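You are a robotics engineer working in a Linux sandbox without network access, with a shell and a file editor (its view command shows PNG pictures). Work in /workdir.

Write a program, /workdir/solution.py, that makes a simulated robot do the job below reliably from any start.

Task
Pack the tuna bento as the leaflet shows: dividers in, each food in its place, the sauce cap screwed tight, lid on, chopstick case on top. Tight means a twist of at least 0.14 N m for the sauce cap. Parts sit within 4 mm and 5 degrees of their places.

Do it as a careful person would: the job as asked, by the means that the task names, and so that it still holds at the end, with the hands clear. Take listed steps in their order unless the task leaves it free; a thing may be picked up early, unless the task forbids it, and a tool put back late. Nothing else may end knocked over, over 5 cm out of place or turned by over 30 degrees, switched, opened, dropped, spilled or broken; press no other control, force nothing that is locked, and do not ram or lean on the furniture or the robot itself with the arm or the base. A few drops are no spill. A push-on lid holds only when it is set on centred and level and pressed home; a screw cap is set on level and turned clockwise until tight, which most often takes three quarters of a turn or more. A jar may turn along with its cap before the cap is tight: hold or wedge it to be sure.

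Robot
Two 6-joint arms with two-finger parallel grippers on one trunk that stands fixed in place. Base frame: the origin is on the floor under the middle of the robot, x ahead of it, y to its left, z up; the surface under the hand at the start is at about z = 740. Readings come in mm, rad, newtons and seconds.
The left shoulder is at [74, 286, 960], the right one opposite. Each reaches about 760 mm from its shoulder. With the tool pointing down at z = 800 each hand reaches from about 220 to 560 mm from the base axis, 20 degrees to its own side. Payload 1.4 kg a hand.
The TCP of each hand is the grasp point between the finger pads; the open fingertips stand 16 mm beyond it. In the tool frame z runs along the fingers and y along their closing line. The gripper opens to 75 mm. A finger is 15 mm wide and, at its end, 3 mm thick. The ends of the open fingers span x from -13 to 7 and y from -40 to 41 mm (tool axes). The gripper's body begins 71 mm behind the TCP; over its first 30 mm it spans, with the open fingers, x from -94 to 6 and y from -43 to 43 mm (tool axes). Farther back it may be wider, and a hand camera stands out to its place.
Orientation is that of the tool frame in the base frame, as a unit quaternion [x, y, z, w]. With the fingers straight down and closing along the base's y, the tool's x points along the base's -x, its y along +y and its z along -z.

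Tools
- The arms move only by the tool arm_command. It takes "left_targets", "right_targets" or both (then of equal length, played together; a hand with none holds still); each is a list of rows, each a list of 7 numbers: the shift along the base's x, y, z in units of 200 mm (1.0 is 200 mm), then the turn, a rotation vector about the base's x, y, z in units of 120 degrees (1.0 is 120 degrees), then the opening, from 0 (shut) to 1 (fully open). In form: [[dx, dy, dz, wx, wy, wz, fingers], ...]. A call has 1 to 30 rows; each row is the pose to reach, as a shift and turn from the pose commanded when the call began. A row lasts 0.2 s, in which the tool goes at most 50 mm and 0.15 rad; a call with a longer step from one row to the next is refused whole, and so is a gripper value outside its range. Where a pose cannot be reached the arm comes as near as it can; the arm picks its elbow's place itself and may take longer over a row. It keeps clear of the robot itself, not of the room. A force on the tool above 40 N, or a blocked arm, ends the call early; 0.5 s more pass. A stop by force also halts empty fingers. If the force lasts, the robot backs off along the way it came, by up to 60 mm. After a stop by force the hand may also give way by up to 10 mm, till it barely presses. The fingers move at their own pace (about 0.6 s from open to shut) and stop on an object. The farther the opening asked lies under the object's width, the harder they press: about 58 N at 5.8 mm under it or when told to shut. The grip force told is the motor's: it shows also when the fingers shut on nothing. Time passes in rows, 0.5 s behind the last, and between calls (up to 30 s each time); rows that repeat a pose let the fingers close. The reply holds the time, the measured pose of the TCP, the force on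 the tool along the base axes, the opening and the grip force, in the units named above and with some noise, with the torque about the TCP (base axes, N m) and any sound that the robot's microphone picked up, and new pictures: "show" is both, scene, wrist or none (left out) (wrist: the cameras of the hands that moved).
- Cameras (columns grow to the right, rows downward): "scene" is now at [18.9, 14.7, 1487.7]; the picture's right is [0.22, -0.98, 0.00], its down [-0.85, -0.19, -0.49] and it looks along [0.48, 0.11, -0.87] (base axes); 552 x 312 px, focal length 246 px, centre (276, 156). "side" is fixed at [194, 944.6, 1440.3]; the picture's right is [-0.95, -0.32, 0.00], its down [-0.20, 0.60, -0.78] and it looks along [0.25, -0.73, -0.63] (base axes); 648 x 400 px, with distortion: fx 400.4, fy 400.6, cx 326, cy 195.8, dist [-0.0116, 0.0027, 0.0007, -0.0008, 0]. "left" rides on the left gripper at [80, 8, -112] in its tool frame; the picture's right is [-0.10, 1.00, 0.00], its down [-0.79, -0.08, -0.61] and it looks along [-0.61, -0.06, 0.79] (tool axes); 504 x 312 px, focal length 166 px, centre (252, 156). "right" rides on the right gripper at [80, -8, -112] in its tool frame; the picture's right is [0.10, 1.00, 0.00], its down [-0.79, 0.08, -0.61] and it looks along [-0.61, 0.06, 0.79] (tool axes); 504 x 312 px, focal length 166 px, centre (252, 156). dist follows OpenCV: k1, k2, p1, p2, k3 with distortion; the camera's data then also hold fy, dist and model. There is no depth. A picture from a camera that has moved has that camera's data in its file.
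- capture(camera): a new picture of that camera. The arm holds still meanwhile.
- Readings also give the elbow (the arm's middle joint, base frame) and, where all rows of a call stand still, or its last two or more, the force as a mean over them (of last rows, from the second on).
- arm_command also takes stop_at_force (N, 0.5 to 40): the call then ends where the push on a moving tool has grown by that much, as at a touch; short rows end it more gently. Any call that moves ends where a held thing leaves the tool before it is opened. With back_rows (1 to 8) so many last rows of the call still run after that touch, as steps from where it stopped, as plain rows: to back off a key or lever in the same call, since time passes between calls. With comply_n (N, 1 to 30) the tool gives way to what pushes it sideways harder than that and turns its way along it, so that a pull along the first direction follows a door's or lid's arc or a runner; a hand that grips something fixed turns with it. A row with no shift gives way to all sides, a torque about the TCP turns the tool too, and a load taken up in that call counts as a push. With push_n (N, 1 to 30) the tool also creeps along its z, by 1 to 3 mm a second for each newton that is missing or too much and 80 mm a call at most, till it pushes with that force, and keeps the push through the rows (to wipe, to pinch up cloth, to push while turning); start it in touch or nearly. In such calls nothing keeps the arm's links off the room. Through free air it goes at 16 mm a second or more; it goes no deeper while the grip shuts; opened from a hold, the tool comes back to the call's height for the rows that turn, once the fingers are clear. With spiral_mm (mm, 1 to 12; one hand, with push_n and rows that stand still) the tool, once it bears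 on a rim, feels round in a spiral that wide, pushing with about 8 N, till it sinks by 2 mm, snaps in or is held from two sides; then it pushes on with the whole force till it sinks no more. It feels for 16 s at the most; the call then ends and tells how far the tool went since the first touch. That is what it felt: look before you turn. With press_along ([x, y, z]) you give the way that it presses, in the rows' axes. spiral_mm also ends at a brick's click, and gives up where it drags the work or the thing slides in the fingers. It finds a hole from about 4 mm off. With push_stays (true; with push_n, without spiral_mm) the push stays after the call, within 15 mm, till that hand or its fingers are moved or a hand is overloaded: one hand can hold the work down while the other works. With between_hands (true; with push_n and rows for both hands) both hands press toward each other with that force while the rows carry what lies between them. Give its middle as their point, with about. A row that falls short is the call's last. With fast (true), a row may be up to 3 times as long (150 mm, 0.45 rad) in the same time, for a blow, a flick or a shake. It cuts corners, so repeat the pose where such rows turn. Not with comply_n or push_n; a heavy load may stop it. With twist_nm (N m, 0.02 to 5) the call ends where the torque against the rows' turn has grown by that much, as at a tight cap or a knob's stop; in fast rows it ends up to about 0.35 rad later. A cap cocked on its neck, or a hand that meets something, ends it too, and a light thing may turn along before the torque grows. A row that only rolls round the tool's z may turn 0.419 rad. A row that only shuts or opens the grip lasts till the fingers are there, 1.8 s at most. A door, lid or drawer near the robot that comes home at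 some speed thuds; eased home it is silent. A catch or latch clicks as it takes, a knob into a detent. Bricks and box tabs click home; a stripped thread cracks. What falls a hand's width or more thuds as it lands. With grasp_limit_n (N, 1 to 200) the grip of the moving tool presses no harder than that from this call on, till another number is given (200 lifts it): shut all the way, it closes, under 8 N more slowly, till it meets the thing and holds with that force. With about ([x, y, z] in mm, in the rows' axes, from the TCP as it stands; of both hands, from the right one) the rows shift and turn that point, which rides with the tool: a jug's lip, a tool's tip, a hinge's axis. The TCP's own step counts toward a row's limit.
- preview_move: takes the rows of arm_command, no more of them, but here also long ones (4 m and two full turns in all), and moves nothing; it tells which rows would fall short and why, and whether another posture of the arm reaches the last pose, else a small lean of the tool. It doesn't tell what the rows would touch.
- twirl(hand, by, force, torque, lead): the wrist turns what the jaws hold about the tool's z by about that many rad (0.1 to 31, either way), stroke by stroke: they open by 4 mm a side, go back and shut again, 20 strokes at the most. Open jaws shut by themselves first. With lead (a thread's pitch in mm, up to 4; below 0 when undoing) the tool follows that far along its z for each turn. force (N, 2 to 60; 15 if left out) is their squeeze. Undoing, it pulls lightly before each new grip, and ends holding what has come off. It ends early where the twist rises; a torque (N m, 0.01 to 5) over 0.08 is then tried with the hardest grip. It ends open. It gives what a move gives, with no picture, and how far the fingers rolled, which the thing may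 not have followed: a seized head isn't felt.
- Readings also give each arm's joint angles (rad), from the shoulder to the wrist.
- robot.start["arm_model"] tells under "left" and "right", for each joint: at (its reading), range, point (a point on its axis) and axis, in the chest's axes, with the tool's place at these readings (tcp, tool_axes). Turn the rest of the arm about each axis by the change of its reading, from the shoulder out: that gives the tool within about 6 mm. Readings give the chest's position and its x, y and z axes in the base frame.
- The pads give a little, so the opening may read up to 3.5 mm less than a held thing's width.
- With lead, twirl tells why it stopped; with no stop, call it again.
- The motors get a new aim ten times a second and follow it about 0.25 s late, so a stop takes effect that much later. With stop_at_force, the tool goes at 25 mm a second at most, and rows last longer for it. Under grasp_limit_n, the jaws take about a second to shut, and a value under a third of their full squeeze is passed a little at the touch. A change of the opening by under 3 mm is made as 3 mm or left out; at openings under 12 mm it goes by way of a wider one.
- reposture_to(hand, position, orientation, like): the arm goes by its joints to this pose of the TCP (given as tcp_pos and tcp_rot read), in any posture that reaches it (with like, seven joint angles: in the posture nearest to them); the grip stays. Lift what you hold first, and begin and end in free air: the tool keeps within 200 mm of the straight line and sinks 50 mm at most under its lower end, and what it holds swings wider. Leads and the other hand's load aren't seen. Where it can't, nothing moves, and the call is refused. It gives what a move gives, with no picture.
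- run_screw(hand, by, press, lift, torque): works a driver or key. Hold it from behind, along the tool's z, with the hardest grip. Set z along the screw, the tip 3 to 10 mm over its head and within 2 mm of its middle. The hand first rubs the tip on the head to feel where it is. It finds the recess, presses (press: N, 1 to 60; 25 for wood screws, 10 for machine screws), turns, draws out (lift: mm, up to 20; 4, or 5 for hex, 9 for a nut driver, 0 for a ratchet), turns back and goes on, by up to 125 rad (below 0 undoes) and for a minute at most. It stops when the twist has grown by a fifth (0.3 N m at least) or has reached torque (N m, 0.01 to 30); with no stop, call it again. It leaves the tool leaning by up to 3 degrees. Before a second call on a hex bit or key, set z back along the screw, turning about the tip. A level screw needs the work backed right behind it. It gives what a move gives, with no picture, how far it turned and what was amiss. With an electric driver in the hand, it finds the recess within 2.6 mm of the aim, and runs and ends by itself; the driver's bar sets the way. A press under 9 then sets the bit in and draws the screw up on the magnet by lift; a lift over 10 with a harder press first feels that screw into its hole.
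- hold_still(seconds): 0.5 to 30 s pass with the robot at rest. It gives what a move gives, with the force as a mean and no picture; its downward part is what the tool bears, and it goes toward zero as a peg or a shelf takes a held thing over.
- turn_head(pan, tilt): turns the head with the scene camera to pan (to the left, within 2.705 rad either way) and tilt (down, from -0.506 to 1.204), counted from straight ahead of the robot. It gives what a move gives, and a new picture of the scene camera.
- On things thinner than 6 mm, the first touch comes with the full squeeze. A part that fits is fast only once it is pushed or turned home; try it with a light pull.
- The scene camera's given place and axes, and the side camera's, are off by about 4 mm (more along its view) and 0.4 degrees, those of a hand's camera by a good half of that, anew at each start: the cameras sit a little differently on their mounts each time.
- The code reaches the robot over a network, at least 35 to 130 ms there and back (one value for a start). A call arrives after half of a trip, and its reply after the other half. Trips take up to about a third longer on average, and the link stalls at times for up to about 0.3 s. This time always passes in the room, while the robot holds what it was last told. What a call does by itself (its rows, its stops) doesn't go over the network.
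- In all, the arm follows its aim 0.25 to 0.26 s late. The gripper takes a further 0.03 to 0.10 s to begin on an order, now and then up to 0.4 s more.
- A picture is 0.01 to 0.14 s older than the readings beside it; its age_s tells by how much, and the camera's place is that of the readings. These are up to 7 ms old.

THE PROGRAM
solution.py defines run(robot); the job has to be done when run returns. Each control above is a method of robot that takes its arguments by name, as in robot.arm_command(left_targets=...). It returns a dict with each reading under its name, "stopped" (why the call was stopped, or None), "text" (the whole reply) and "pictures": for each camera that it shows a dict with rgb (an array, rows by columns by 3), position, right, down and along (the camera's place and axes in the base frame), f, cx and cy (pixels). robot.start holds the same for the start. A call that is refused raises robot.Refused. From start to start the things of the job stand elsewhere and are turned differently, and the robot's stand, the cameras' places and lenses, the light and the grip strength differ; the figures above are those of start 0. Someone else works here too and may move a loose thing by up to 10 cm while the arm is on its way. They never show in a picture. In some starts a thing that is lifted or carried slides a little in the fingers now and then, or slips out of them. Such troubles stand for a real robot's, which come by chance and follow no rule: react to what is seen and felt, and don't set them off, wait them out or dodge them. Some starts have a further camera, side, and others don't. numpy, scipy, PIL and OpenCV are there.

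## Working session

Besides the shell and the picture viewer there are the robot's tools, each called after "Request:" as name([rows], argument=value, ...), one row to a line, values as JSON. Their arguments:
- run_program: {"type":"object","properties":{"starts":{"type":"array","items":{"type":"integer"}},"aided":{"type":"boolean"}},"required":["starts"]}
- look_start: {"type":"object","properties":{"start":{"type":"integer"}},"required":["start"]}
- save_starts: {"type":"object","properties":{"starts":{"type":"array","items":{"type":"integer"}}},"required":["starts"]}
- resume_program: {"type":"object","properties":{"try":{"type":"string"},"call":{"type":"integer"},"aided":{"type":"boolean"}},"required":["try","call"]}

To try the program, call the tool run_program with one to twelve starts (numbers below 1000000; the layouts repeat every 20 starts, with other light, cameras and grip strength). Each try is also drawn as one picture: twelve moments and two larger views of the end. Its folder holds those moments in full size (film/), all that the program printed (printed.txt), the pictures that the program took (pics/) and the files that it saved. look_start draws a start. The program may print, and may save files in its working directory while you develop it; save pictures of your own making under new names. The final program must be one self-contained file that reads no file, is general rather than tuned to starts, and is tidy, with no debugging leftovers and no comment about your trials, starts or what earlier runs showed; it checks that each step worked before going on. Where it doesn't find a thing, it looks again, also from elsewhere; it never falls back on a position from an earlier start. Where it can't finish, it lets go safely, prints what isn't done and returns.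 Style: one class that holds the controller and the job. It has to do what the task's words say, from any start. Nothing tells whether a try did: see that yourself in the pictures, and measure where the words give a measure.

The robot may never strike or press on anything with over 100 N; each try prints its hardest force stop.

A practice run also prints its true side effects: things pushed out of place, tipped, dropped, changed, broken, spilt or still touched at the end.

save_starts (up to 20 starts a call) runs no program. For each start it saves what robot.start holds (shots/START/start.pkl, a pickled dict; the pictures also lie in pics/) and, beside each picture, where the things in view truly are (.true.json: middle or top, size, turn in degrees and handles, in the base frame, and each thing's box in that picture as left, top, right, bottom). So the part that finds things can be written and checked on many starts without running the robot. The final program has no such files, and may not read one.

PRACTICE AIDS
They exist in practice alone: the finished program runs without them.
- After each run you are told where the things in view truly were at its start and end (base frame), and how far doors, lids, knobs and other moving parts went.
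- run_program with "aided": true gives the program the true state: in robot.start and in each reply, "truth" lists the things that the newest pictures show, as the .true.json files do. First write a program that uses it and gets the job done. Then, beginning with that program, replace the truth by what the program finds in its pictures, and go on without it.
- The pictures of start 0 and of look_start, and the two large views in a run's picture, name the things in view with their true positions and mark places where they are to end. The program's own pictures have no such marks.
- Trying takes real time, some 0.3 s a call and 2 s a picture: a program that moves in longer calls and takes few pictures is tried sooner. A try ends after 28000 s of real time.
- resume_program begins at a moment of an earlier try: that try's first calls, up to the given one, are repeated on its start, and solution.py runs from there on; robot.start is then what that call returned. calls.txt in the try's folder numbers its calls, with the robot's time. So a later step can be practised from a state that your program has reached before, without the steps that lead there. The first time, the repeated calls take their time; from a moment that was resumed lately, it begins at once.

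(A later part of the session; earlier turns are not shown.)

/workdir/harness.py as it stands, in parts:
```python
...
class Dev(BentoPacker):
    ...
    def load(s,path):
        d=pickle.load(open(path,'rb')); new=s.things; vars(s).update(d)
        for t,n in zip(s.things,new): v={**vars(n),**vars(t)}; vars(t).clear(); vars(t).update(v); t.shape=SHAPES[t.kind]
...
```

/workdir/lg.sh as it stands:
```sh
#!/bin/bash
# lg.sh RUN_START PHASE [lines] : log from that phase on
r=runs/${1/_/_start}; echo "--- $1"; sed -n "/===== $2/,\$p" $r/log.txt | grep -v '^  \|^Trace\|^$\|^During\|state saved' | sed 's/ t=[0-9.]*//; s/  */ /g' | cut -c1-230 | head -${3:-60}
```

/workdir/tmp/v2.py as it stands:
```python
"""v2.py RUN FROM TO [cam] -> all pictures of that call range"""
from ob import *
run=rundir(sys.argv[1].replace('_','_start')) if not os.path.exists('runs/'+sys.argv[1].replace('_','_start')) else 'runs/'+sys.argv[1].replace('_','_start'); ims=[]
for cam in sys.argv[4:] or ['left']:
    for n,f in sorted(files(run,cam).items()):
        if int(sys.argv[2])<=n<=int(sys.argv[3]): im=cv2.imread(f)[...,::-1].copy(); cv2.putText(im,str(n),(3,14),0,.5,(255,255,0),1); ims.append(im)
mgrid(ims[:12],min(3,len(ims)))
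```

Request:
run_program(starts=[0,1,2,3,4,7,9,13,14], aided=true)

```text
start 0: the program ran to its end; ended at 907 s after 640 calls; force stops 0; side effects: none; picture: runs/030_start0/film.png
truly, at the start (base frame, mm): bento box middle [547.0, 22.0, 775.0], turned -180.0 degrees; long divider middle [393.0, 70.0, 767.0], turned -90.0 degrees; bento lid middle [427.0, 489.0, 761.0], turned -2.0 degrees; short divider middle [355.0, 70.0, 767.0], turned -90.0 degrees; short divider middle [317.0, 70.0, 767.0], turned -90.0 degrees; rice ball middle [645.0, -111.0, 754.0], turned 19.0 degrees; omelette slice middle [560.0, -255.0, 761.0], turned -90.0 degrees; cucumber roll middle [280.0, -327.0, 758.0], turned -169.0 degrees; rice ball middle [650.0, -187.0, 755.0], turned 32.0 degrees; omelette slice middle [502.0, -339.0, 761.0], turned 98.0 degrees; cucumber roll middle [364.0, -145.0, 762.0], turned 75.0 degrees; seared tuna slice middle [410.0, -252.0, 758.0], turned -47.0 degrees; seared tuna slice middle [480.0, -215.0, 758.0], turned -90.0 degrees; seared tuna slice middle [560.0, -315.0, 758.0], turned -20.0 degrees; bean cup middle [575.0, -388.0, 757.0], turned -12.0 degrees; ginger cup middle [327.0, -72.0, 763.0], turned -1.0 degrees
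truly, at the end (base frame, mm): bento box middle [505.0, 295.0, 777.0], turned -90.0 degrees; long divider middle [393.0, 70.0, 767.0], turned -90.0 degrees; bento lid middle [350.0, 655.0, 751.0], turned 90.0 degrees; short divider middle [355.0, 70.0, 767.0], turned -90.0 degrees; short divider middle [317.0, 70.0, 767.0], turned -90.0 degrees; rice ball middle [550.0, 398.0, 774.0], turned -90.0 degrees; omelette slice middle [560.0, -255.0, 761.0], turned -90.0 degrees; cucumber roll middle [279.0, -327.0, 758.0], turned -168.0 degrees; rice ball middle [548.0, 363.0, 774.0], turned 90.0 degrees; omelette slice middle [502.0, -339.0, 761.0], turned 98.0 degrees; cucumber roll middle [364.0, -145.0, 762.0], turned 75.0 degrees; seared tuna slice middle [410.0, -252.0, 758.0], turned -47.0 degrees; seared tuna slice middle [480.0, -215.0, 758.0], turned -90.0 degrees; seared tuna slice middle [560.0, -315.0, 758.0], turned -20.0 degrees; bean cup middle [575.0, -388.0, 757.0], turned -12.0 degrees; ginger cup middle [327.0, -72.0, 763.0], turned -1.0 degrees
[640] t=907 done fan RuntimeError: placing the rice ball did not succeed real 931 cpu 75

start 1: the program ran to its end; ended at 617 s after 341 calls; force stops 0; side effects: bento egg1 broken; picture: runs/030_start1/film.png
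truly, at the start (base frame, mm): bento box middle [482.0, 255.0, 777.0], turned 80.0 degrees; long divider middle [343.0, 170.0, 767.0], turned -90.0 degrees; bento lid middle [364.0, 567.0, 761.0], turned -178.0 degrees; short divider middle [305.0, 170.0, 767.0], turned -90.0 degrees; short divider middle [267.0, 170.0, 767.0], turned -90.0 degrees; rice ball middle [608.0, -26.0, 754.0], turned 62.0 degrees; omelette slice middle [510.0, -155.0, 761.0], turned -90.0 degrees; cucumber roll middle [329.0, -116.0, 762.0], turned -41.0 degrees; rice ball middle [589.0, -168.0, 754.0], turned 172.0 degrees; omelette slice middle [396.0, -182.0, 761.0], turned -70.0 degrees; cucumber roll middle [460.0, -284.0, 757.0], turned 36.0 degrees; seared tuna slice middle [306.0, -287.0, 753.0], turned 54.0 degrees; seared tuna slice middle [430.0, -115.0, 758.0], turned -90.0 degrees; seared tuna slice middle [456.0, -175.0, 758.0], turned -3.0 degrees; bean cup middle [322.0, -199.0, 763.0], turned -81.0 degrees; ginger cup middle [280.0, -23.0, 763.0], turned -59.0 degrees
truly, at the end (base frame, mm): bento box middle [462.0, 307.0, 777.0], turned 90.0 degrees; long divider middle [343.0, 170.0, 767.0], turned -90.0 degrees; bento lid middle [364.0, 567.0, 761.0], turned -178.0 degrees; short divider middle [305.0, 170.0, 767.0], turned -90.0 degrees; short divider middle [267.0, 170.0, 767.0], turned -90.0 degrees; rice ball middle [608.0, -26.0, 754.0], turned 62.0 degrees; omelette slice middle [510.0, -155.0, 761.0], turned -90.0 degrees; cucumber roll middle [329.0, -116.0, 762.0], turned -41.0 degrees; rice ball middle [589.0, -168.0, 754.0], turned 172.0 degrees; omelette slice middle [262.0, 335.0, 761.0], turned -11.0 degrees; cucumber roll middle [460.0, -284.0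, 757.0], turned 36.0 degrees; seared tuna slice middle [306.0, -287.0, 753.0], turned 54.0 degrees; seared tuna slice middle [430.0, -115.0, 758.0], turned -90.0 degrees; seared tuna slice middle [456.0, -175.0, 758.0], turned -3.0 degrees; bean cup middle [316.0, -197.0, 763.0], turned -77.0 degrees; ginger cup middle [280.0, -23.0, 763.0], turned -59.0 degrees
[341] t=617 done fan RuntimeError: placing the omelette did not succeed real 558 cpu 69

start 2: the program ran to its end; ended at 460 s after 216 calls; force stops 0; side effects: bento lid is still touched; picture: runs/030_start2/film.png
truly, at the start (base frame, mm): bento box middle [511.0, 63.0, 775.0], turned 166.0 degrees; long divider middle [343.0, 20.0, 767.0], turned -90.0 degrees; bento lid middle [440.0, 440.0, 761.0], turned 128.0 degrees; short divider middle [305.0, 20.0, 767.0], turned -90.0 degrees; short divider middle [267.0, 20.0, 767.0], turned -90.0 degrees; rice ball middle [586.0, -246.0, 754.0], turned -179.0 degrees; omelette slice middle [506.0, -267.0, 761.0], turned -69.0 degrees; cucumber roll middle [288.0, -438.0, 756.0], turned 46.0 degrees; rice ball middle [502.0, -103.0, 764.0], turned -106.0 degrees; omelette slice middle [540.0, -323.0, 761.0], turned -22.0 degrees; cucumber roll middle [419.0, -438.0, 756.0], turned -163.0 degrees; seared tuna slice middle [252.0, -195.0, 758.0], turned 42.0 degrees; seared tuna slice middle [388.0, -266.0, 758.0], turned 99.0 degrees; seared tuna slice middle [415.0, -386.0, 758.0], turned 88.0 degrees; bean cup middle [275.0, -375.0, 763.0], turned -39.0 degrees; ginger cup middle [352.0, -336.0, 763.0], turned -116.0 degrees
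truly, at the end (base frame, mm): bento box middle [461.0, 306.0, 777.0], turned -91.0 degrees; long divider middle [343.0, 20.0, 767.0], turned -90.0 degrees; bento lid middle [459.0, 303.0, 876.0], turned -91.0 degrees; short divider middle [305.0, 20.0, 767.0], turned -90.0 degrees; short divider middle [267.0, 20.0, 767.0], turned -90.0 degrees; rice ball middle [586.0, -246.0, 754.0], turned -179.0 degrees; omelette slice middle [506.0, -267.0, 761.0], turned -69.0 degrees; cucumber roll middle [288.0, -438.0, 756.0], turned 46.0 degrees; rice ball middle [502.0, -103.0, 764.0], turned -106.0 degrees; omelette slice middle [540.0, -323.0, 761.0], turned -22.0 degrees; cucumber roll middle [419.0, -438.0, 756.0], turned -162.0 degrees; seared tuna slice middle [252.0, -195.0, 758.0], turned 42.0 degrees; seared tuna slice middle [388.0, -266.0, 758.0], turned 99.0 degrees; seared tuna slice middle [415.0, -386.0, 758.0], turned 88.0 degrees; bean cup middle [275.0, -375.0, 763.0], turned -39.0 degrees; ginger cup middle [352.0, -336.0, 763.0], turned -116.0 degrees
[216] t=460 done fan KeyError: 'too many setbacks' real 424 cpu 60

start 3: the program ran to its end; ended at 536 s after 267 calls; force stops 0; side effects: bento box is still touched; picture: runs/030_start3/film.png
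truly, at the start (base frame, mm): bento box middle [562.0, 217.0, 777.0], turned -90.0 degrees; long divider middle [435.0, 218.0, 767.0], turned -90.0 degrees; bento lid middle [524.0, 598.0, 761.0], turned 168.0 degrees; short divider middle [397.0, 218.0, 767.0], turned -90.0 degrees; short divider middle [359.0, 218.0, 767.0], turned -90.0 degrees; rice ball middle [689.0, -12.0, 755.0], turned -10.0 degrees; omelette slice middle [615.0, -102.0, 761.0], turned -64.0 degrees; cucumber roll middle [338.0, -105.0, 762.0], turned -167.0 degrees; rice ball middle [636.0, -213.0, 764.0], turned 129.0 degrees; omelette slice middle [560.0, -200.0, 761.0], turned 59.0 degrees; cucumber roll middle [447.0, -34.0, 762.0], turned 105.0 degrees; seared tuna slice middle [399.0, -112.0, 758.0], turned -176.0 degrees; seared tuna slice middle [519.0, -68.0, 758.0], turned -90.0 degrees; seared tuna slice middle [504.0, -127.0, 758.0], turned 145.0 degrees; bean cup middle [360.0, 77.0, 763.0], turned -26.0 degrees; ginger cup middle [390.0, -193.0, 763.0], turned 129.0 degrees
truly, at the end (base frame, mm): bento box middle [481.0, 497.0, 777.0], turned -60.0 degrees; long divider middle [436.0, 218.0, 767.0], turned -90.0 degrees; bento lid middle [379.0, 799.0, 751.0], turned -90.0 degrees; short divider middle [397.0, 218.0, 767.0], turned -90.0 degrees; short divider middle [359.0, 218.0, 767.0], turned -90.0 degrees; rice ball middle [388.0, 365.0, 764.0], turned -120.0 degrees; omelette slice middle [615.0, -102.0, 761.0], turned -64.0 degrees; cucumber roll middle [338.0, -105.0, 762.0], turned -167.0 degrees; rice ball middle [636.0, -213.0, 764.0], turned 129.0 degrees; omelette slice middle [560.0, -200.0, 761.0], turned 59.0 degrees; cucumber roll middle [447.0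, -33.0, 762.0], turned 105.0 degrees; seared tuna slice middle [399.0, -112.0, 758.0], turned -176.0 degrees; seared tuna slice middle [519.0, -68.0, 758.0], turned -90.0 degrees; seared tuna slice middle [504.0, -127.0, 758.0], turned 145.0 degrees; bean cup middle [361.0, 77.0, 763.0], turned -26.0 degrees; ginger cup middle [390.0, -193.0, 763.0], turned 129.0 degrees
[267] t=536 done fan KeyError: 'too many setbacks' real 525 cpu 55

start 4: the program ran to its end; ended at 429 s after 194 calls; force stops 0; side effects: none; picture: runs/030_start4/film.png
truly, at the start (base frame, mm): bento box middle [470.0, 20.0, 777.0], turned -90.0 degrees; long divider middle [343.0, 20.0, 767.0], turned -90.0 degrees; bento lid middle [344.0, 408.0, 761.0], turned 9.0 degrees; short divider middle [305.0, 20.0, 767.0], turned -90.0 degrees; short divider middle [267.0, 20.0, 767.0], turned -90.0 degrees; rice ball middle [601.0, -179.0, 754.0], turned 128.0 degrees; omelette slice middle [410.0, -382.0, 761.0], turned -42.0 degrees; cucumber roll middle [224.0, -105.0, 757.0], turned -155.0 degrees; rice ball middle [589.0, -266.0, 760.0], turned 82.0 degrees; omelette slice middle [541.0, -374.0, 761.0], turned 114.0 degrees; cucumber roll middle [271.0, -264.0, 762.0], turned 25.0 degrees; seared tuna slice middle [292.0, -363.0, 758.0], turned 40.0 degrees; seared tuna slice middle [430.0, -265.0, 758.0], turned -90.0 degrees; seared tuna slice middle [514.0, -289.0, 758.0], turned 47.0 degrees; bean cup middle [258.0, -167.0, 763.0], turned 153.0 degrees; ginger cup middle [340.0, -152.0, 763.0], turned 27.0 degrees
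truly, at the end (base frame, mm): bento box middle [456.0, 271.0, 777.0], turned -90.0 degrees; long divider middle [343.0, 20.0, 767.0], turned -90.0 degrees; bento lid middle [457.0, 271.0, 810.0], turned -90.0 degrees; short divider middle [305.0, 20.0, 767.0], turned -90.0 degrees; short divider middle [267.0, 20.0, 767.0], turned -90.0 degrees; rice ball middle [601.0, -179.0, 754.0], turned 128.0 degrees; omelette slice middle [410.0, -382.0, 761.0], turned -42.0 degrees; cucumber roll middle [224.0, -105.0, 757.0], turned -155.0 degrees; rice ball middle [589.0, -266.0, 760.0], turned 82.0 degrees; omelette slice middle [541.0, -374.0, 761.0], turned 114.0 degrees; cucumber roll middle [271.0, -264.0, 762.0], turned 25.0 degrees; seared tuna slice middle [292.0, -363.0, 758.0], turned 40.0 degrees; seared tuna slice middle [430.0, -265.0, 758.0], turned -90.0 degrees; seared tuna slice middle [514.0, -289.0, 758.0], turned 47.0 degrees; bean cup middle [258.0, -167.0, 763.0], turned 153.0 degrees; ginger cup middle [340.0, -152.0, 763.0], turned 27.0 degrees
[194] t=429 done lid KeyError: 'too many setbacks' real 381 cpu 54

start 7: the program ran to its end; ended at 423 s after 210 calls; force stops 0; side effects: none; picture: runs/030_start7/film.png
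truly, at the start (base frame, mm): bento box middle [541.0, 205.0, 777.0], turned 71.0 degrees; long divider middle [386.0, 221.0, 767.0], turned -89.0 degrees; bento lid middle [442.0, 655.0, 761.0], turned -97.0 degrees; short divider middle [348.0, 221.0, 767.0], turned -89.0 degrees; short divider middle [310.0, 220.0, 767.0], turned -89.0 degrees; rice ball middle [538.0, -6.0, 764.0], turned 19.0 degrees; omelette slice middle [490.0, -179.0, 761.0], turned -167.0 degrees; cucumber roll middle [328.0, -101.0, 762.0], turned 112.0 degrees; rice ball middle [644.0, 12.0, 755.0], turned -162.0 degrees; omelette slice middle [440.0, -184.0, 761.0], turned 24.0 degrees; cucumber roll middle [294.0, -26.0, 762.0], turned 102.0 degrees; seared tuna slice middle [401.0, -62.0, 758.0], turned -88.0 degrees; seared tuna slice middle [469.0, -58.0, 758.0], turned -69.0 degrees; seared tuna slice middle [478.0, -122.0, 758.0], turned -89.0 degrees; bean cup middle [596.0, -231.0, 758.0], turned -122.0 degrees; ginger cup middle [373.0, -214.0, 763.0], turned 157.0 degrees
truly, at the end (base frame, mm): bento box middle [497.0, 268.0, 777.0], turned 92.0 degrees; long divider middle [386.0, 221.0, 767.0], turned -89.0 degrees; bento lid middle [498.0, 268.0, 810.0], turned 92.0 degrees; short divider middle [348.0, 221.0, 767.0], turned -89.0 degrees; short divider middle [310.0, 220.0, 767.0], turned -89.0 degrees; rice ball middle [538.0, -6.0, 764.0], turned 19.0 degrees; omelette slice middle [490.0, -179.0, 761.0], turned -167.0 degrees; cucumber roll middle [328.0, -101.0, 762.0], turned 112.0 degrees; rice ball middle [644.0, 12.0, 755.0], turned -162.0 degrees; omelette slice middle [441.0, -184.0, 761.0], turned 24.0 degrees; cucumber roll middle [294.0, -26.0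, 762.0], turned 102.0 degrees; seared tuna slice middle [401.0, -62.0, 758.0], turned -88.0 degrees; seared tuna slice middle [469.0, -58.0, 758.0], turned -69.0 degrees; seared tuna slice middle [478.0, -122.0, 758.0], turned -89.0 degrees; bean cup middle [596.0, -231.0, 758.0], turned -122.0 degrees; ginger cup middle [373.0, -214.0, 763.0], turned 157.0 degrees
[210] t=423 done case  real 429 cpu 41

start 9: the program ran to its end; ended at 641 s after 379 calls; force stops 0; side effects: bento box is still touched; bento roll1 is still touched; picture: runs/030_start9/film.png
truly, at the start (base frame, mm): bento box middle [594.0, 48.0, 777.0], turned 93.0 degrees; long divider middle [443.0, 20.0, 767.0], turned -90.0 degrees; bento lid middle [535.0, 408.0, 761.0], turned 70.0 degrees; short divider middle [405.0, 20.0, 767.0], turned -90.0 degrees; short divider middle [367.0, 20.0, 767.0], turned -90.0 degrees; rice ball middle [703.0, -304.0, 754.0], turned 133.0 degrees; omelette slice middle [610.0, -305.0, 761.0], turned -90.0 degrees; cucumber roll middle [367.0, -351.0, 762.0], turned -24.0 degrees; rice ball middle [558.0, -446.0, 755.0], turned -78.0 degrees; omelette slice middle [610.0, -365.0, 761.0], turned -90.0 degrees; cucumber roll middle [363.0, -148.0, 762.0], turned -31.0 degrees; seared tuna slice middle [439.0, -235.0, 758.0], turned 55.0 degrees; seared tuna slice middle [595.0, -262.0, 758.0], turned -70.0 degrees; seared tuna slice middle [531.0, -348.0, 758.0], turned -28.0 degrees; bean cup middle [657.0, -435.0, 758.0], turned 76.0 degrees; ginger cup middle [364.0, -214.0, 763.0], turned 103.0 degrees
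truly, at the end (base frame, mm): bento box middle [497.0, 304.0, 777.0], turned 90.0 degrees; long divider middle [443.0, 20.0, 767.0], turned -90.0 degrees; bento lid middle [379.0, 619.0, 751.0], turned 90.0 degrees; short divider middle [405.0, 20.0, 767.0], turned -90.0 degrees; short divider middle [365.0, 20.0, 767.0], turned -90.0 degrees; rice ball middle [455.0, 242.0, 774.0], turned -90.0 degrees; omelette slice middle [610.0, -305.0, 761.0], turned -90.0 degrees; cucumber roll middle [367.0, -351.0, 762.0], turned -24.0 degrees; rice ball middle [454.0, 206.0, 774.0], turned 91.0 degrees; omelette slice middle [610.0, -365.0, 761.0], turned -90.0 degrees; cucumber roll middle [532.0, 241.0, 826.0], turned -162.0 degrees; seared tuna slice middle [439.0, -235.0, 758.0], turned 55.0 degrees; seared tuna slice middle [605.0, -172.0, 758.0], turned -61.0 degrees; seared tuna slice middle [531.0, -348.0, 758.0], turned -28.0 degrees; bean cup middle [657.0, -435.0, 758.0], turned 75.0 degrees; ginger cup middle [364.0, -214.0, 763.0], turned 103.0 degrees
[379] t=642 done rice KeyError: 'too many setbacks' real 663 cpu 64

start 13: the program ran to its end; ended at 470 s after 238 calls; force stops 0; side effects: none; picture: runs/030_start13/film.png
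truly, at the start (base frame, mm): bento box middle [506.0, 69.0, 775.0], turned -13.0 degrees; long divider middle [343.0, 20.0, 767.0], turned -90.0 degrees; bento lid middle [418.0, 441.0, 761.0], turned -178.0 degrees; short divider middle [305.0, 20.0, 767.0], turned -90.0 degrees; short divider middle [267.0, 20.0, 767.0], turned -90.0 degrees; rice ball middle [596.0, -368.0, 755.0], turned 5.0 degrees; omelette slice middle [486.0, -332.0, 761.0], turned 89.0 degrees; cucumber roll middle [440.0, -143.0, 762.0], turned -164.0 degrees; rice ball middle [602.0, -179.0, 754.0], turned -77.0 degrees; omelette slice middle [517.0, -395.0, 761.0], turned -95.0 degrees; cucumber roll middle [357.0, -343.0, 762.0], turned 163.0 degrees; seared tuna slice middle [369.0, -142.0, 758.0], turned 101.0 degrees; seared tuna slice middle [430.0, -265.0, 758.0], turned -90.0 degrees; seared tuna slice middle [430.0, -325.0, 758.0], turned -90.0 degrees; bean cup middle [287.0, -280.0, 763.0], turned 65.0 degrees; ginger cup middle [427.0, -433.0, 758.0], turned 48.0 degrees
truly, at the end (base frame, mm): bento box middle [462.0, 276.0, 777.0], turned 90.0 degrees; long divider middle [343.0, 20.0, 767.0], turned -90.0 degrees; bento lid middle [462.0, 276.0, 810.0], turned -90.0 degrees; short divider middle [305.0, 20.0, 767.0], turned -90.0 degrees; short divider middle [267.0, 20.0, 767.0], turned -90.0 degrees; rice ball middle [596.0, -368.0, 755.0], turned 5.0 degrees; omelette slice middle [486.0, -332.0, 761.0], turned 89.0 degrees; cucumber roll middle [440.0, -143.0, 762.0], turned -164.0 degrees; rice ball middle [602.0, -179.0, 754.0], turned -77.0 degrees; omelette slice middle [517.0, -395.0, 761.0], turned -95.0 degrees; cucumber roll middle [357.0, -343.0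, 762.0], turned 163.0 degrees; seared tuna slice middle [369.0, -142.0, 758.0], turned 101.0 degrees; seared tuna slice middle [430.0, -265.0, 758.0], turned -90.0 degrees; seared tuna slice middle [430.0, -325.0, 758.0], turned -90.0 degrees; bean cup middle [287.0, -280.0, 763.0], turned 65.0 degrees; ginger cup middle [427.0, -433.0, 758.0], turned 48.0 degrees
[238] t=470 done case  real 472 cpu 50

start 14: the program ran to its end; ended at 482 s after 241 calls; force stops 0; side effects: none; picture: runs/030_start14/film.png
truly, at the start (base frame, mm): bento box middle [500.0, 11.0, 775.0], turned 174.0 degrees; long divider middle [338.0, 29.0, 767.0], turned -91.0 degrees; bento lid middle [437.0, 419.0, 761.0], turned -103.0 degrees; short divider middle [300.0, 30.0, 767.0], turned -91.0 degrees; short divider middle [262.0, 30.0, 767.0], turned -91.0 degrees; rice ball middle [559.0, -200.0, 764.0], turned -158.0 degrees; omelette slice middle [520.0, -284.0, 761.0], turned 77.0 degrees; cucumber roll middle [344.0, -139.0, 762.0], turned 119.0 degrees; rice ball middle [573.0, -395.0, 761.0], turned -107.0 degrees; omelette slice middle [501.0, -357.0, 761.0], turned -91.0 degrees; cucumber roll middle [256.0, -367.0, 762.0], turned 25.0 degrees; seared tuna slice middle [397.0, -218.0, 758.0], turned 31.0 degrees; seared tuna slice middle [414.0, -318.0, 758.0], turned 40.0 degrees; seared tuna slice middle [425.0, -392.0, 758.0], turned 94.0 degrees; bean cup middle [342.0, -296.0, 763.0], turned -91.0 degrees; ginger cup middle [311.0, -424.0, 758.0], turned 99.0 degrees
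truly, at the end (base frame, mm): bento box middle [463.0, 296.0, 777.0], turned 90.0 degrees; long divider middle [338.0, 29.0, 767.0], turned -91.0 degrees; bento lid middle [462.0, 297.0, 810.0], turned -90.0 degrees; short divider middle [300.0, 30.0, 767.0], turned -91.0 degrees; short divider middle [262.0, 30.0, 767.0], turned -91.0 degrees; rice ball middle [559.0, -200.0, 764.0], turned -158.0 degrees; omelette slice middle [520.0, -285.0, 761.0], turned 77.0 degrees; cucumber roll middle [344.0, -139.0, 762.0], turned 119.0 degrees; rice ball middle [574.0, -395.0, 761.0], turned -106.0 degrees; omelette slice middle [501.0, -357.0, 761.0], turned -91.0 degrees; cucumber roll middle [256.0, -367.0, 762.0], turned 25.0 degrees; seared tuna slice middle [397.0, -218.0, 758.0], turned 31.0 degrees; seared tuna slice middle [414.0, -318.0, 758.0], turned 40.0 degrees; seared tuna slice middle [425.0, -392.0, 758.0], turned 94.0 degrees; bean cup middle [342.0, -296.0, 763.0], turned -91.0 degrees; ginger cup middle [311.0, -424.0, 758.0], turned 99.0 degrees
[241] t=481 done case  real 461 cpu 50
```

```bash
cd /workdir && for n in 2 4 7 13 14; do ./lg.sh 030_$n lid 30; done
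```

```text
--- 030_2
[145] ===== lid
[145] PICK lid left [291.2 608.2 751.2] tilt 0 tool tilt 0 askew 0 open 53/33 cost 0.0/0.0 -> [458.1 304.1 809.9] yaw -91 tilt 0
[155] grasp miss [ 1.1 -0.1 0.3 0. 0. 0. ] width 35.0 force 29.3
[159] see box FAILED 0.32 0.22
[159] see box FAILED 0.33 0.22
placing the lid: the box is not where it was
[159] setback 1
[174] look for box [458. 304.3 777.4] 140 from 168 ok 1.40 0.00 tilt 0
[174] PICK lid left [291.5 610.8 751.1] tilt 0 tool tilt 0 askew 0 open 53/33 cost 0.0/0.0 -> [457.6 304.1 810.3] yaw -91 tilt 0
[183] grasp miss [-0.2 -1.3 0.4 0.2 -0.5 0.1] width 35.3 force 29.8
[187] see box FAILED 0.34 0.24
[187] see box FAILED 0.36 0.24
placing the lid: the box is not where it was
[187] setback 2
[203] look for box [457.5 304.2 777.8] 140 from 197 ok 1.49 0.00 tilt 0
[203] PICK lid left [291.7 612.6 751.3] tilt 0 tool tilt 0 askew 0 open 53/33 cost 0.0/0.0 -> [458.2 304.2 809.9] yaw -91 tilt 0
[212] grasp miss [ 0.3 -0.3 0.2 0.1 -0.5 0.2] width 35.3 force 30.4
[216] see box FAILED 0.32 0.26
[216] see box FAILED 0.31 0.29
placing the lid: the box is not where it was
[216] setback 3
RuntimeError: the box is not where it was
KeyError: 'too many setbacks'
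--- 030_4
[124] ===== lid
[124] PICK lid left [340. 587.6 750.9] tilt 0 tool tilt 0 askew 0 open 53/33 cost 0.0/0.0 -> [463.4 269.3 809.9] yaw -91 tilt 0
[133] grasp miss [ 0.1 0.3 -0.4 -0.3 0.4 0. ] width 35.3 force 30.3
[138] see box FAILED 0.31 0.29
[151] arm_command axes: [[1.0, 0.0, 0.0004], [0.0, 1.0, 0.0004], [-0.0004, -0.0004, 1.0]]
head pan, tilt: [0.099, 1.051]
[152] clicked False [ 3.3 1.2 -0.2 1.3 0.1 -0.2]
[152] release [ 3.3 1.2 -0.2 1.3 0.1 -0.2] width 35.1
[155] ===== case
placing the case: the case cannot be taken to its place
[155] setback 1
[161] look for case [216.1 98.7 749.3] 140 from 155 ok 1.86 0.00 tilt 0
placing the case: the case cannot be taken to its place
[161] setback 2
[167] look for case [215.5 97.6 749.3] 140 from 161 FAILED 
[167] table views
[194] look for case [217.1 89.4 749. ] 30 from 189 ok 1.22 0.00 tilt 0
placing the case: the case cannot be taken to its place
[194] setback 3
RuntimeError: the case cannot be taken to its place
KeyError: 'too many setbacks'
--- 030_7
[114] ===== lid
[114] PICK lid left [438.3 652.8 761.6] tilt 1 tool tilt 14 askew 0 open 53/33 cost 0.3/0.3 -> [494.1 262.5 810.1] yaw -89 tilt 0
[126] grasp miss [ 0.2 2.8 1.4 -0.2 0.2 -0.1] width 35.1 force 28.7
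[145] arm_command axes: [[1.0, 0.0, 0.0005], [0.0, 1.0, 0.0003], [-0.0005, -0.0003, 1.0]]
head pan, tilt: [0.099, 1.049]
[146] clicked False [ 1. -0.4 -0.5 1.1 0.1 0.1]
[146] release [ 1. -0.4 -0.5 1.1 0.1 0.1] width 35.2
[149] ===== case
[149] PICK case left [440.8 443.3 759.2] tilt 0 tool tilt 0 askew 0 open 42/22 cost 0.9/1.1 -> [493.4 269.7 818. ] yaw 91 tilt 0
[161] grasp miss [ 1.7 -0.5 -0.3 0.3 0.4 -0.1] width 21.4 force 22.2
[189] height 8.8 [ 1.3 4.7 8.5 1. 0.1 -0. ] [-0.3 0.9 6.6]
[190] arm_command axes: [[1.0, 0.0, 0.0002], [0.0, 1.0, 0.0001], [-0.0002, -0.0001, 1.0]]
head pan, tilt: [0.099, 1.049]
[192] height 8.5 [ 1.6 6.6 5.5 3.3 -1.4 -1.6] [-0.9 0.4 9.6]
placing the case: the case does not go in
[192] setback 1
[206] height 0.6 [-1.4 -0.5 0.3 0. 0.2 -0.3] [ 0.1 -0.6 2.5]
[206] release [-1.4 -0.5 0.3 0. 0.2 -0.3] width 21.4
[210] SITS case [ 0. -0. -0.1] yaw 0.3 tilt 0.9 
--- 030_13
[140] ===== lid
[140] PICK lid left [325.5 558.4 750.9] tilt 0 tool tilt 0 askew 0 open 53/33 cost 0.0/0.0 -> [457.2 276.1 809.9] yaw 90 tilt 0
[150] grasp miss [ 0.6 -0.1 -0.6 0.2 -0.2 0.6] width 35.1 force 30.3
[169] arm_command axes: [[1.0, 0.0, 0.0006], [0.0, 1.0, 0.0002], [-0.0006, -0.0002, 1.0]]
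head pan, tilt: [0.099, 1.049]
[170] clicked False [ 2.8 1.7 -2.1 0.3 0.6 -0. ]
[170] release [ 2.8 1.7 -2.1 0.3 0.6 -0. ] width 35.1
[173] ===== case
[173] PICK case left [282.2 320.7 759.3] tilt 0 tool tilt 0 askew 0 open 42/22 cost 0.8/1.0 -> [456.7 279.4 817.8] yaw 90 tilt 0
[185] grasp miss [-0.9 0.8 0.3 0. -0.3 0.4] width 21.5 force 22.9
[203] see case left FAILED 0.90 0.74
[203] height 28.1 [ 3.4 1.8 20. 0.2 -4.6 -0.4] [-0.2 0.5 7.8]
[204] arm_command axes: [[1.0, 0.0, 0.0001], [0.0, 1.0, 0.0001], [-0.0001, -0.0001, 1.0]]
head pan, tilt: [0.099, 1.049]
[205] height 36.8 [ 5.4 1. 24.3 3.3 -6.8 -0.6] [-0.6 1.2 9.7]
placing the case: the case does not go in
[205] setback 1
[211] see case left FAILED 0.82 0.76
[218] see case left FAILED 0.62 0.86
[234] height 2.8 [ 0.9 0.3 1.8 0.3 -0.5 -0.2] [ 1.1 -1.4 3.9]
[234] release [ 0.9 0.3 1.8 0.3 -0.5 -0.2] width 21.5
[238] SITS case [ 1.4 0.5 -0.1] yaw -0.3 tilt 0.3 
--- 030_14
[128] ===== lid
[128] PICK lid left [296. 661.4 751.1] tilt 0 tool tilt 0 askew 0 open 53/33 cost 0.0/0.0 -> [453.9 304.3 810.5] yaw 91 tilt 0
[135] grasp miss [-0.7 0.3 -0.2 0. 0.1 0.1] width 35.1 force 29.8
[140] see box FAILED 0.31 0.25
[140] see box FAILED 0.32 0.27
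placing the lid: the box is not where it was
[140] setback 1
[155] look for box [453.6 304.4 778.1] 140 from 149 ok 1.67 0.00 tilt 0
[155] PICK lid left [295.8 660.9 751. ] tilt 0 tool tilt 0 askew 0 open 53/33 cost 0.0/0.0 -> [454. 305.5 810.4] yaw 91 tilt 0
[162] grasp miss [1. 0.5 1.6 0.2 0.2 0. ] width 35.1 force 29.1
[167] see box FAILED 0.29 0.26
[167] see box FAILED 0.32 0.24
placing the lid: the box is not where it was
[167] setback 2
[183] see short divider FAILED 0.63 0.98
[183] look for box [454.1 305.6 777.9] 140 from 177 ok 2.05 0.00 tilt 0
[183] PICK lid left [296.7 660.3 751.1] tilt 0 tool tilt 0 askew 0 open 53/33 cost 0.0/0.0 -> [455.6 303.1 810. ] yaw 91 tilt 0
[190] grasp miss [-1.1 -1.2 0.7 0.3 0.2 0.2] width 35.1 force 27.3
[208] arm_command axes: [[1.0, 0.0, 0.0005], [0.0, 1.0, 0.0002], [-0.0005, -0.0002, 1.0]]
head pan, tilt: [0.098, 1.051]
[209] clicked False [ 2. 0.9 -0.6 0.2 0.5 0. ]
[209] release [ 2. 0.9 -0.6 0.2 0.5 0. ] width 35.1
[212] ===== case
[212] PICK case left [297.6 298.4 758.8] tilt 0 tool tilt 0 askew 0 open 42/22 cost 1.0/1.1 -> [453.9 304.9 818. ] yaw -89 tilt 0
[219] grasp miss [-0.8 1.4 0.8 -0.3 0.1 0.3] width 21.3 force 24.3
[237] height 1.9 [ 0.1 -0.6 1.7 -0.2 -0.1 0.2] [ 0.2 -0.4 1.7]
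[237] release [ 0.1 -0.6 1.7 -0.2 -0.1 0.2] width 21.3
[241] SITS case [-0.7 -0.1 -0.2] yaw -0.1 tilt 0.5 
```

```bash
cd /workdir && ./lg.sh 030_0 rice 70 | cut -c1-170; ./lg.sh 030_1 omelette 30| cut -c1-170; ./lg.sh 030_3 rice 40| cut -c1-170; ./lg.sh 030_9 rice 70| cut -c1-170
```

```text
--- 030_0
[170] ===== rice
[170] PICK rice ball right [ 642. -123.1 754.6] tilt 0 tool tilt 35 askew 0 open 68/48 cost 3.9/5.8 -> [441.1 61.9 764.5] yaw 0 tilt 0
[185] grasp miss [ 0.1 -0.3 -0.8 0.3 0.1 0.2] width 45.3 force 7.1
[194] PICK rice ball left [442.4 62.4 764.5] tilt 0 tool tilt 0 askew 0 open 51/31 cost 0.2/2.2 -> [441.1 61.9 764.5] yaw 90 tilt 0
[204] GAUGE 29.6 [0]
[204] grasp miss [ 0.8 -0.5 0.5 -0.2 0. -0. ] width 29.6 force 6.1
[214] PICK rice ball left [412.5 470.1 764.5] tilt 0 tool tilt 0 askew 0 open 68/48 cost 0.2/1.2 -> [552.6 386. 774.3] yaw -92 tilt 0
[221] grasp miss [-0.2 1.1 -0.4 0.4 0.1 -0.1] width 45.1 force 7.6
[241] release [ 0.8 0. 1. -0.4 0.4 0.5] width 45.1
[245] SITS rice ball [-1.9 -0.6 -0.1] yaw 0.6 tilt 0.4 true [-3. -2. 0.] yaw 1 tilt 0
[245] PICK rice ball right [ 646.6 -198.9 755.6] tilt 0 tool tilt 35 askew 0 open 68/48 cost 3.9/5.8 -> [441.1 61.9 764.5] yaw 0 tilt 0
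[255] grasp miss [ 0.8 1.2 -0.2 -0.3 0. -0.2] width 45.6 force 7.4
[264] PICK rice ball left [440.2 61. 764.5] tilt 0 tool tilt 0 askew 0 open 51/31 cost 0.2/2.2 -> [441.1 61.9 764.5] yaw 90 tilt 0
[278] GAUGE 27.5 [90]
[278] grasp miss [-0.1 0.1 -1.5 -0.2 0. 0.2] width 27.5 force 8.0
[288] PICK rice ball left [375.3 472.2 765.5] tilt 90 tool tilt 33 askew 0 open 68/48 cost 1.9/6.0 -> [441.1 61.9 767.4] yaw 0 tilt 12
[296] grasp miss [-0. 0.4 -0.5 0.1 -0.1 0.1] width 46.9 force 2.4
[307] PICK rice ball left [372.4 471.1 764.4] tilt 0 tool tilt 0 askew 0 open 68/48 cost 0.2/1.1 -> [551.4 349.7 774.1] yaw -92 tilt 0
[316] grasp miss [ 0.9 0.3 0.7 -0.2 0.1 -0. ] width 46.1 force 5.6
[347] see box FAILED 0.47 0.57
[351] release [-0.5 0.4 2.2 0.2 0.6 -0.1] width 46.1
[355] OFF rice ball [-3.8 -0.4 -0.1] yaw -0.3 tilt 0.4 true [-3. -2. 0.] yaw 1 tilt 0
[355] PICK rice ball left [552.7 389.9 774.1] tilt 0 tool tilt 0 askew 0 open 56/48 cost 0.8/1.8 -> [553.1 386.1 774.2] yaw -91 tilt 0
[372] grasp miss [ 0.2 0.2 1. -0.1 -0. -0. ] width 46.1 force 6.8
[413] release [ 0.3 0.3 4.2 -0.7 -1. -0.1] width 46.1
[417] OFF rice ball [-4.3 -0. -0.1] yaw -0.0 tilt 0.3 true [-4. 1. 0.] yaw 0 tilt 0
[417] PICK rice ball left [552.8 389.7 774.2] tilt 0 tool tilt 0 askew 0 open 56/48 cost 0.9/1.9 -> [552.7 385.4 774.3] yaw -91 tilt 0
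[429] grasp miss [-0. 0.3 -1.2 -0.3 0.2 -0. ] width 46.2 force 6.9
[453] release [ 0. 0.5 3.2 0.2 0.4 -0.4] width 46.1
[457] OFF rice ball [-4.1 0.5 -0.1] yaw 0.2 tilt 0.2 true [-4. 2. 0.] yaw 0 tilt 0
[457] PICK rice ball left [553.3 389.7 774.2] tilt 0 tool tilt 0 askew 0 open 56/48 cost 1.1/2.1 -> [552.8 385.6 774.3] yaw -91 tilt 0
[487] grasp miss [ 0.6 2.2 -2. -1. -0. -0. ] width 45.9 force 7.4
[511] release [ 0.7 0.3 1.7 -0.2 -1.2 -0.5] width 46.2
[515] OFF rice ball [-2.7 -0.7 -0.1] yaw -0.7 tilt 0.4 true [-2. -0. 0.] yaw -1 tilt 0
[515] PICK rice ball left [552.1 388.9 774.2] tilt 0 tool tilt 0 askew 0 open 56/48 cost 1.3/2.2 -> [552.8 386.1 774.3] yaw -91 tilt 0
[532] grasp miss [ 0.5 0. -0.8 -0.3 0.1 0.1] width 45.8 force 3.7
[550] release [ 0.6 0.3 2. -0.6 -0.5 -0.2] width 45.8
[554] OFF rice ball [-4.5 -2.2 -0.1] yaw -0.3 tilt 0.3 true [-4. -1. 0.] yaw -1 tilt 0
[554] PICK rice ball left [550.8 390.9 774.2] tilt 0 tool tilt 0 askew 0 open 62/48 cost 1.3/2.2 -> [552.9 386.4 774.3] yaw -91 tilt 0
[565] grasp miss [ 0.1 -0.1 -1.2 -0.1 -0.2 -0. ] width 45.1 force 7.0
[586] release [ 0.8 -0.6 2.2 -0.6 -1. 0.1] width 45.1
[590] OFF rice ball [-2.7 -1.1 -0.1] yaw 0.1 tilt 0.3 true [-2. -0. 0.] yaw 0 tilt 0
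[590] PICK rice ball left [552. 389.5 774.2] tilt 0 tool tilt 0 askew 0 open 56/48 cost 1.2/2.1 -> [553. 386.7 774.3] yaw -91 tilt 0
[607] grasp miss [-0.7 -1.1 0.1 -0. -0.3 0.2] width 45.4 force 5.9
[635] release [ 0.1 0.5 2.7 -0.2 -0. -0.2] width 45.3
[636] arm_command {'left hand out of reach, approached as far as the arm can': "row 1 (row 1: the arm can't take that pose from this posture; short by 0.0 mm and 0.052 ra
[640] OFF rice ball [-4.6 0.4 -0.1] yaw 0.3 tilt 0.3 true [-4. 2. 0.] yaw 0 tilt 0
RuntimeError: placing the rice ball did not succeed
--- 030_1
[113] ===== omelette
[113] PICK omelette left [ 397.6 -177.5 761.1] tilt 0 tool tilt 25 askew 0 open 62/42 cost 1.3/2.9 -> [410.4 376.7 771. ] yaw -88 tilt 0
[116] see omelette FAILED 0.43 0.45
[132] grasp miss [-0.2 -0.6 0.7 0.3 0.6 -0.1] width 61.8 force 0.2
placing the omelette: the fingers did not close on the omelette as they should
[132] setback 1
[139] look for omelette [ 377.5 -200. 761.2] 30 from 133 ok 0.91 0.00 tilt 0
[139] PICK omelette right [ 381.2 -197.8 760.8] tilt 0 tool tilt 0 askew 0 open 46/26 cost 0.4/0.5 -> [343.7 5.1 761. ] yaw 90 tilt 0
[146] grasp miss [ 1.1 0. 0.8 -0.1 0.4 0. ] width 18.5 force 31.8
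[151] see omelette right FAILED -0.04 0.40
[156] PICK omelette left [343.7 10.1 761. ] tilt 0 tool tilt 0 askew 0 open 46/26 cost 0.2/0.3 -> [409.9 377.7 771. ] yaw -88 tilt 0
[166] grasp miss [ 0.8 -0.8 0.9 0.1 0.2 -0.1] width 17.8 force 33.2
[183] see omelette left FAILED 0.17 0.32
[183] see omelette left FAILED 0.41 0.00
[183] release [ 0.7 -0.6 2.7 0.1 0.1 0. ] width 17.8
[187] OFF omelette [-4.8 2.4 -0.2] yaw 0.7 tilt 0.3 true [0. 2. 0.] yaw 0 tilt 0
[187] PICK omelette left [407.6 373.6 770.8] tilt 0 tool tilt 0 askew 0 open 46/26 cost 0.4/0.4 -> [409.9 378.5 771. ] yaw -89 tilt 0
[189] see omelette box FAILED 0.13 0.48
[194] grasp miss [ 0. 0.8 -0.2 -0.4 -0.1 -0.1] width 17.4 force 31.5
[200] see omelette left FAILED 0.25 0.91
[229] release [ 0.1 -0.6 1.2 -1. -0. 0.1] width 17.4
[233] see omelette box FAILED 0.05 0.54
[233] OFF omelette [ 0.3 15.4 -0.2] yaw -0.5 tilt 0.3 true [ 2. 15. 0.] yaw 0 tilt 0
[233] PICK omelette left [393.6 378.2 770.9] tilt 0 tool tilt 0 askew 0 open 46/26 cost 0.4/0.4 -> [409. 378.4 771.1] yaw -88 tilt 0
[241] grasp miss [ 0.1 0.3 1.9 -0.4 -0.1 0.2] width 45.9 force 0.0
placing the omelette: the fingers did not close on the omelette as they should
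[241] setback 2
[246] see omelette box FAILED -0.04 0.52
[246] see omelette box FAILED 0.43 0.34
[246] see omelette box FAILED 0.05 0.53
--- 030_3
[151] ===== rice
[151] PICK rice ball right [679. -4.6 754.5] tilt 0 tool tilt 46 askew 15 open 40/31 cost 6.0/8.2 -> [376.2 16.3 769.1] yaw -90 tilt 15
[159] grasp miss [0.1 0.2 0.7 0. 0.2 0.2] width 31.8 force 3.5
[168] PICK rice ball left [372.4 20.7 764.5] tilt 0 tool tilt 0 askew 0 open 51/31 cost 0.2/0.9 -> [376.2 16.3 764.5] yaw 90 tilt 0
[172] see rice ball FAILED -1.00 0.01
[172] see rice ball FAILED -0.15 0.21
placing the rice ball: the rice ball is not where it was
[172] setback 1
[177] look for rice ball [372.4 20.7 764.5] 30 from 173 ok 1.01 0.00 tilt 0
[177] PICK rice ball left [422.6 24.1 764.5] tilt 0 tool tilt 0 askew 0 open 51/31 cost 0.2/0.9 -> [376.2 16.3 764.5] yaw -90 tilt 0
[184] GAUGE 27.8 [90]
[184] grasp miss [ 1.2 0.4 0.7 -0.2 0.2 0.1] width 27.8 force 6.6
[188] see case FAILED -0.94 0.09
[193] PICK rice ball left [372.6 376.1 765.5] tilt 90 tool tilt 0 askew 0 open 49/29 cost 0.3/0.9 -> [376.2 16.3 765.6] yaw -90 tilt 90
[207] grasp miss [-0.6 -2. 2.1 0.6 -0.1 -0. ] width 27.8 force 6.1
[212] see case FAILED -0.94 0.08
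[217] PICK rice ball left [372.3 378.4 765.5] tilt 90 tool tilt 25 askew 0 open 68/48 cost 1.8/4.5 -> [376.2 16.3 768.9] yaw -40 tilt 20
[224] grasp miss [-0.9 -1.3 0.3 0.2 0. 0.2] width 46.6 force 4.7
[229] see case FAILED -0.96 0.06
[234] PICK rice ball left [371.2 371.9 764.4] tilt 0 tool tilt 0 askew 0 open 68/48 cost 0.2/1.1 -> [446.8 610.9 774.4] yaw -59 tilt 0
placing the rice ball: the fingers do not get round the rice ball
[247] setback 2
[250] see case FAILED -0.93 0.09
[253] look for rice ball [370.5 370.5 764.4] 30 from 248 ok 1.08 0.00 tilt 0
[253] PICK rice ball left [368.7 369.1 764.2] tilt 0 tool tilt 0 askew 0 open 68/48 cost 1.8/2.7 -> [447.2 610.7 774.3] yaw -60 tilt 0
placing the rice ball: the fingers do not get round the rice ball
[267] setback 3
RuntimeError: the fingers do not get round the rice ball
KeyError: 'too many setbacks'
--- 030_9
[142] ===== rice
[142] PICK rice ball right [ 555.4 -451.3 755.3] tilt 0 tool tilt 25 askew 0 open 39/31 cost 1.8/3.1 -> [365.7 147.9 764.5] yaw -50 tilt 0
[150] GAUGE 27.8 [90]
[150] grasp miss [ 1.5 0.5 1.8 -0.3 0.3 -0.2] width 27.8 force 5.3
[160] PICK rice ball right [365.2 149.1 765.5] tilt 90 tool tilt 25 askew 0 open 68/48 cost 3.4/6.8 -> [365.7 147.9 768.9] yaw 60 tilt 20
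[171] grasp miss [ 0.2 0.4 -1.6 -0. -0.6 0.2] width 47.1 force 3.0
[183] PICK rice ball left [362. 142.3 764.4] tilt 0 tool tilt 0 askew 0 open 68/48 cost 0.2/1.1 -> [460.4 203.5 774.3] yaw -90 tilt 0
[194] grasp miss [ 0.4 -0.2 0.8 0.2 0.1 0.3] width 46.8 force 3.8
[209] release [-0.7 -0.8 2.4 -0. 1.5 0.1] width 46.8
[213] SITS rice ball [-0.5 1.1 -0.1] yaw 0.4 tilt 0.2 true [-0. 0. 0.] yaw 1 tilt 0
[213] PICK rice ball right [ 704.7 -310.1 754. ] tilt 0 tool tilt 39 askew 11 open 52/31 cost 3.8/5.4 -> [365.7 147.9 765.7] yaw -30 tilt 3
[229] grasp miss [ 0.2 0.8 -1.2 0.1 0.4 0.1] width 29.9 force 4.6
[234] see short divider FAILED 0.80 0.21
[239] PICK rice ball left [364.5 145.7 764.5] tilt 0 tool tilt 0 askew 0 open 51/31 cost 0.2/1.6 -> [365.7 147.9 764.5] yaw -90 tilt 0
[249] GAUGE 29.6 [0]
[249] grasp miss [ 1.1 1.2 2. -0.3 0.2 -0. ] width 29.6 force 6.2
[253] see short divider FAILED 0.41 0.79
[258] PICK rice ball left [370.1 146.1 764.5] tilt 0 tool tilt 0 askew 0 open 68/48 cost 0.1/1.0 -> [460.5 239.5 774.4] yaw -90 tilt 0
[267] grasp miss [1.1 0. 1. 0.5 0. 0.3] width 46.5 force 4.2
[280] release [ 1. -0.3 2.1 -0.4 -0.5 0.2] width 46.5
[284] SITS rice ball [ 0.3 -0.3 -0.1] yaw 0.5 tilt 0.4 true [ 1. -1. 0.] yaw 0 tilt 0
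[284] ===== rolls
[284] PICK roll left [ 364.6 -150.2 762.2] tilt 0 tool tilt 8 askew 0 open 52/32 cost 1.6/1.7 -> [546.7 203.1 771.4] yaw 30 tilt 0
[293] grasp miss [ 0.2 -0.9 -2.3 -0. 0.8 0. ] width 26.3 force 6.8
[295] see roll left FAILED 0.14 0.46
[303] see roll left FAILED 0.35 0.81
[317] see box FAILED 0.18 0.50
[324] see box FAILED 0.19 0.53
placing the roll: the roll does not get down to its place
[331] setback 1
[346] see roll left FAILED -0.59 0.46
[353] see roll left FAILED -0.92 0.50
[360] see box FAILED 0.15 0.52
[360] see roll left FAILED 0.55 0.28
[360] see roll left FAILED 0.73 0.38
placing the roll: the roll does not get down to its place
[360] setback 2
[364] see roll left FAILED -0.23 0.48
[366] see roll left FAILED 0.25 0.57
[373] see roll left FAILED 0.33 0.65
[376] arm_command {'stopped': 'stopped in row 3 (left hand): the arm was blocked (hand on something outside); the commanded pose is now the measured one'}
placing the roll: the left hand was stopped on its way
[379] setback 3
RuntimeError: the left hand was stopped on its way
KeyError: 'too many setbacks'
```

```bash
cd /workdir && cat tmp/c1.py; python tmp/c1.py 030_1 128 134 | cut -c1-220; python - <<'EOF'
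import pickle
f=open('/workdir/runs/030_start1/calls.pkl','rb')
while True:
    try: n,name,kw,r=pickle.load(f)
    except EOFError: break
    if n in(131,132,240,241): print(n,name,{k:(v if 'targets' not in k else v[-1]) for k,v in kw.items()},r['t'],r['left_width'],r['text'][:160].replace('\n',' | '))
EOF
```

```text
"""c1.py RUN_S FROM TO [hand]: list calls"""
from ob import *
np.set_printoptions(precision=1); h=(sys.argv[4:] or ['left'])[0]
for n,name,kw,r in stream('runs/'+sys.argv[1].replace('_','_start')+'/calls.pkl'):
    if int(sys.argv[2])<=n<=int(sys.argv[3]) and name!='capture': print(n,name[:3],[k[0]+str(len(kw[k])) for k in kw if 'targets' in k],np.array(r[h+'_tcp_pos']),'F',np.array(r[h+'_ft_force']),'T',np.round(r[h+'_torque'],2).tolist(),'w',r[h+'_width'],'q6 %.2f'%r[h+'_joint angles'][6])
128 arm ['l5'] [ 368.6 -210.3  784.5] F [-4.9  8.   2. ] T [-0.09, 0.08, -0.01] w 61.8 q6 -0.20
131 arm ['l3'] [ 367.7 -211.   784.4] F [-1.6  2.7  0.8] T [0.01, 0.06, 0.01] w 32.6 q6 -0.20
132 arm ['l3'] [ 369.1 -211.4  785.6] F [ 3.2 -3.7  1. ] T [0.01, 0.05, 0.0] w 61.8 q6 -0.20
133 arm ['l8'] [ 367.1 -198.6  837.7] F [  6.5 -11.1  -0.9] T [-0.11, 0.04, 0.06] w 61.8 q6 -0.20
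134 arm ['l30'] [ 370.6  511.7 1067.8] F [4.1 3.1 4. ] T [0.06, -0.04, -0.09] w 74.7 q6 -0.07
131 arm_command {'left_targets': [0.0, 0.0, 0.0, 1.5960083908033887e-17, -2.3114023468952997e-19, 8.145422126987374e-19, 0.0], 'grasp_limit_n': 40} 293.7 32.6 t: 293.7 | left_tcp_pos: [367.7, -211.0, 784.4] | left_tcp_rot: [0.563, 0.79, -0.146, 0.193] | left_ft_force: [-1.6, 2.7, 0.8] | left_mean force: [-0.4, 1.47, 2.16] | lef
132 arm_command {'left_targets': [0.0, 0.0, 0.0, 1.5960083908033887e-17, -2.3114023468952997e-19, 8.145422126987374e-19, 0.8266666666666667]} 295.5 61.8 t: 295.5 | left_tcp_pos: [369.1, -211.4, 785.6] | left_tcp_rot: [0.561, 0.791, -0.146, 0.195] | left_ft_force: [3.2, -3.7, 1.0] | left_mean force: [2.44, -3.93, 0.33] | l
240 arm_command {'left_targets': [0.0, 0.0, 0.0, 9.43523612436728e-19, 1.0294089109383826e-18, -1.8733692709895256e-18, 0.0], 'grasp_limit_n': 40} 450.5 17.0 t: 450.5 | left_tcp_pos: [399.1, 375.2, 783.1] | left_tcp_rot: [-0.007, 1.0, -0.009, 0.018] | left_ft_force: [0.6, -1.0, 3.8] | left_mean force: [0.39, -0.13, 2.91] | lef
241 arm_command {'left_targets': [0.0, 0.0, 0.0, 9.43523612436728e-19, 1.0294089109383826e-18, -1.8733692709895256e-18, 0.6133333333333333]} 451.9 45.9 t: 451.9 | left_tcp_pos: [399.0, 375.4, 783.0] | left_tcp_rot: [-0.007, 1.0, -0.009, 0.018] | left_ft_force: [-0.8, -1.0, 2.2] | left_mean force: [0.13, -0.18, 2.39] | le
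```

```bash
cd /workdir && python tmp/v2.py 030_0 429 457
```

```text
(no output)
```

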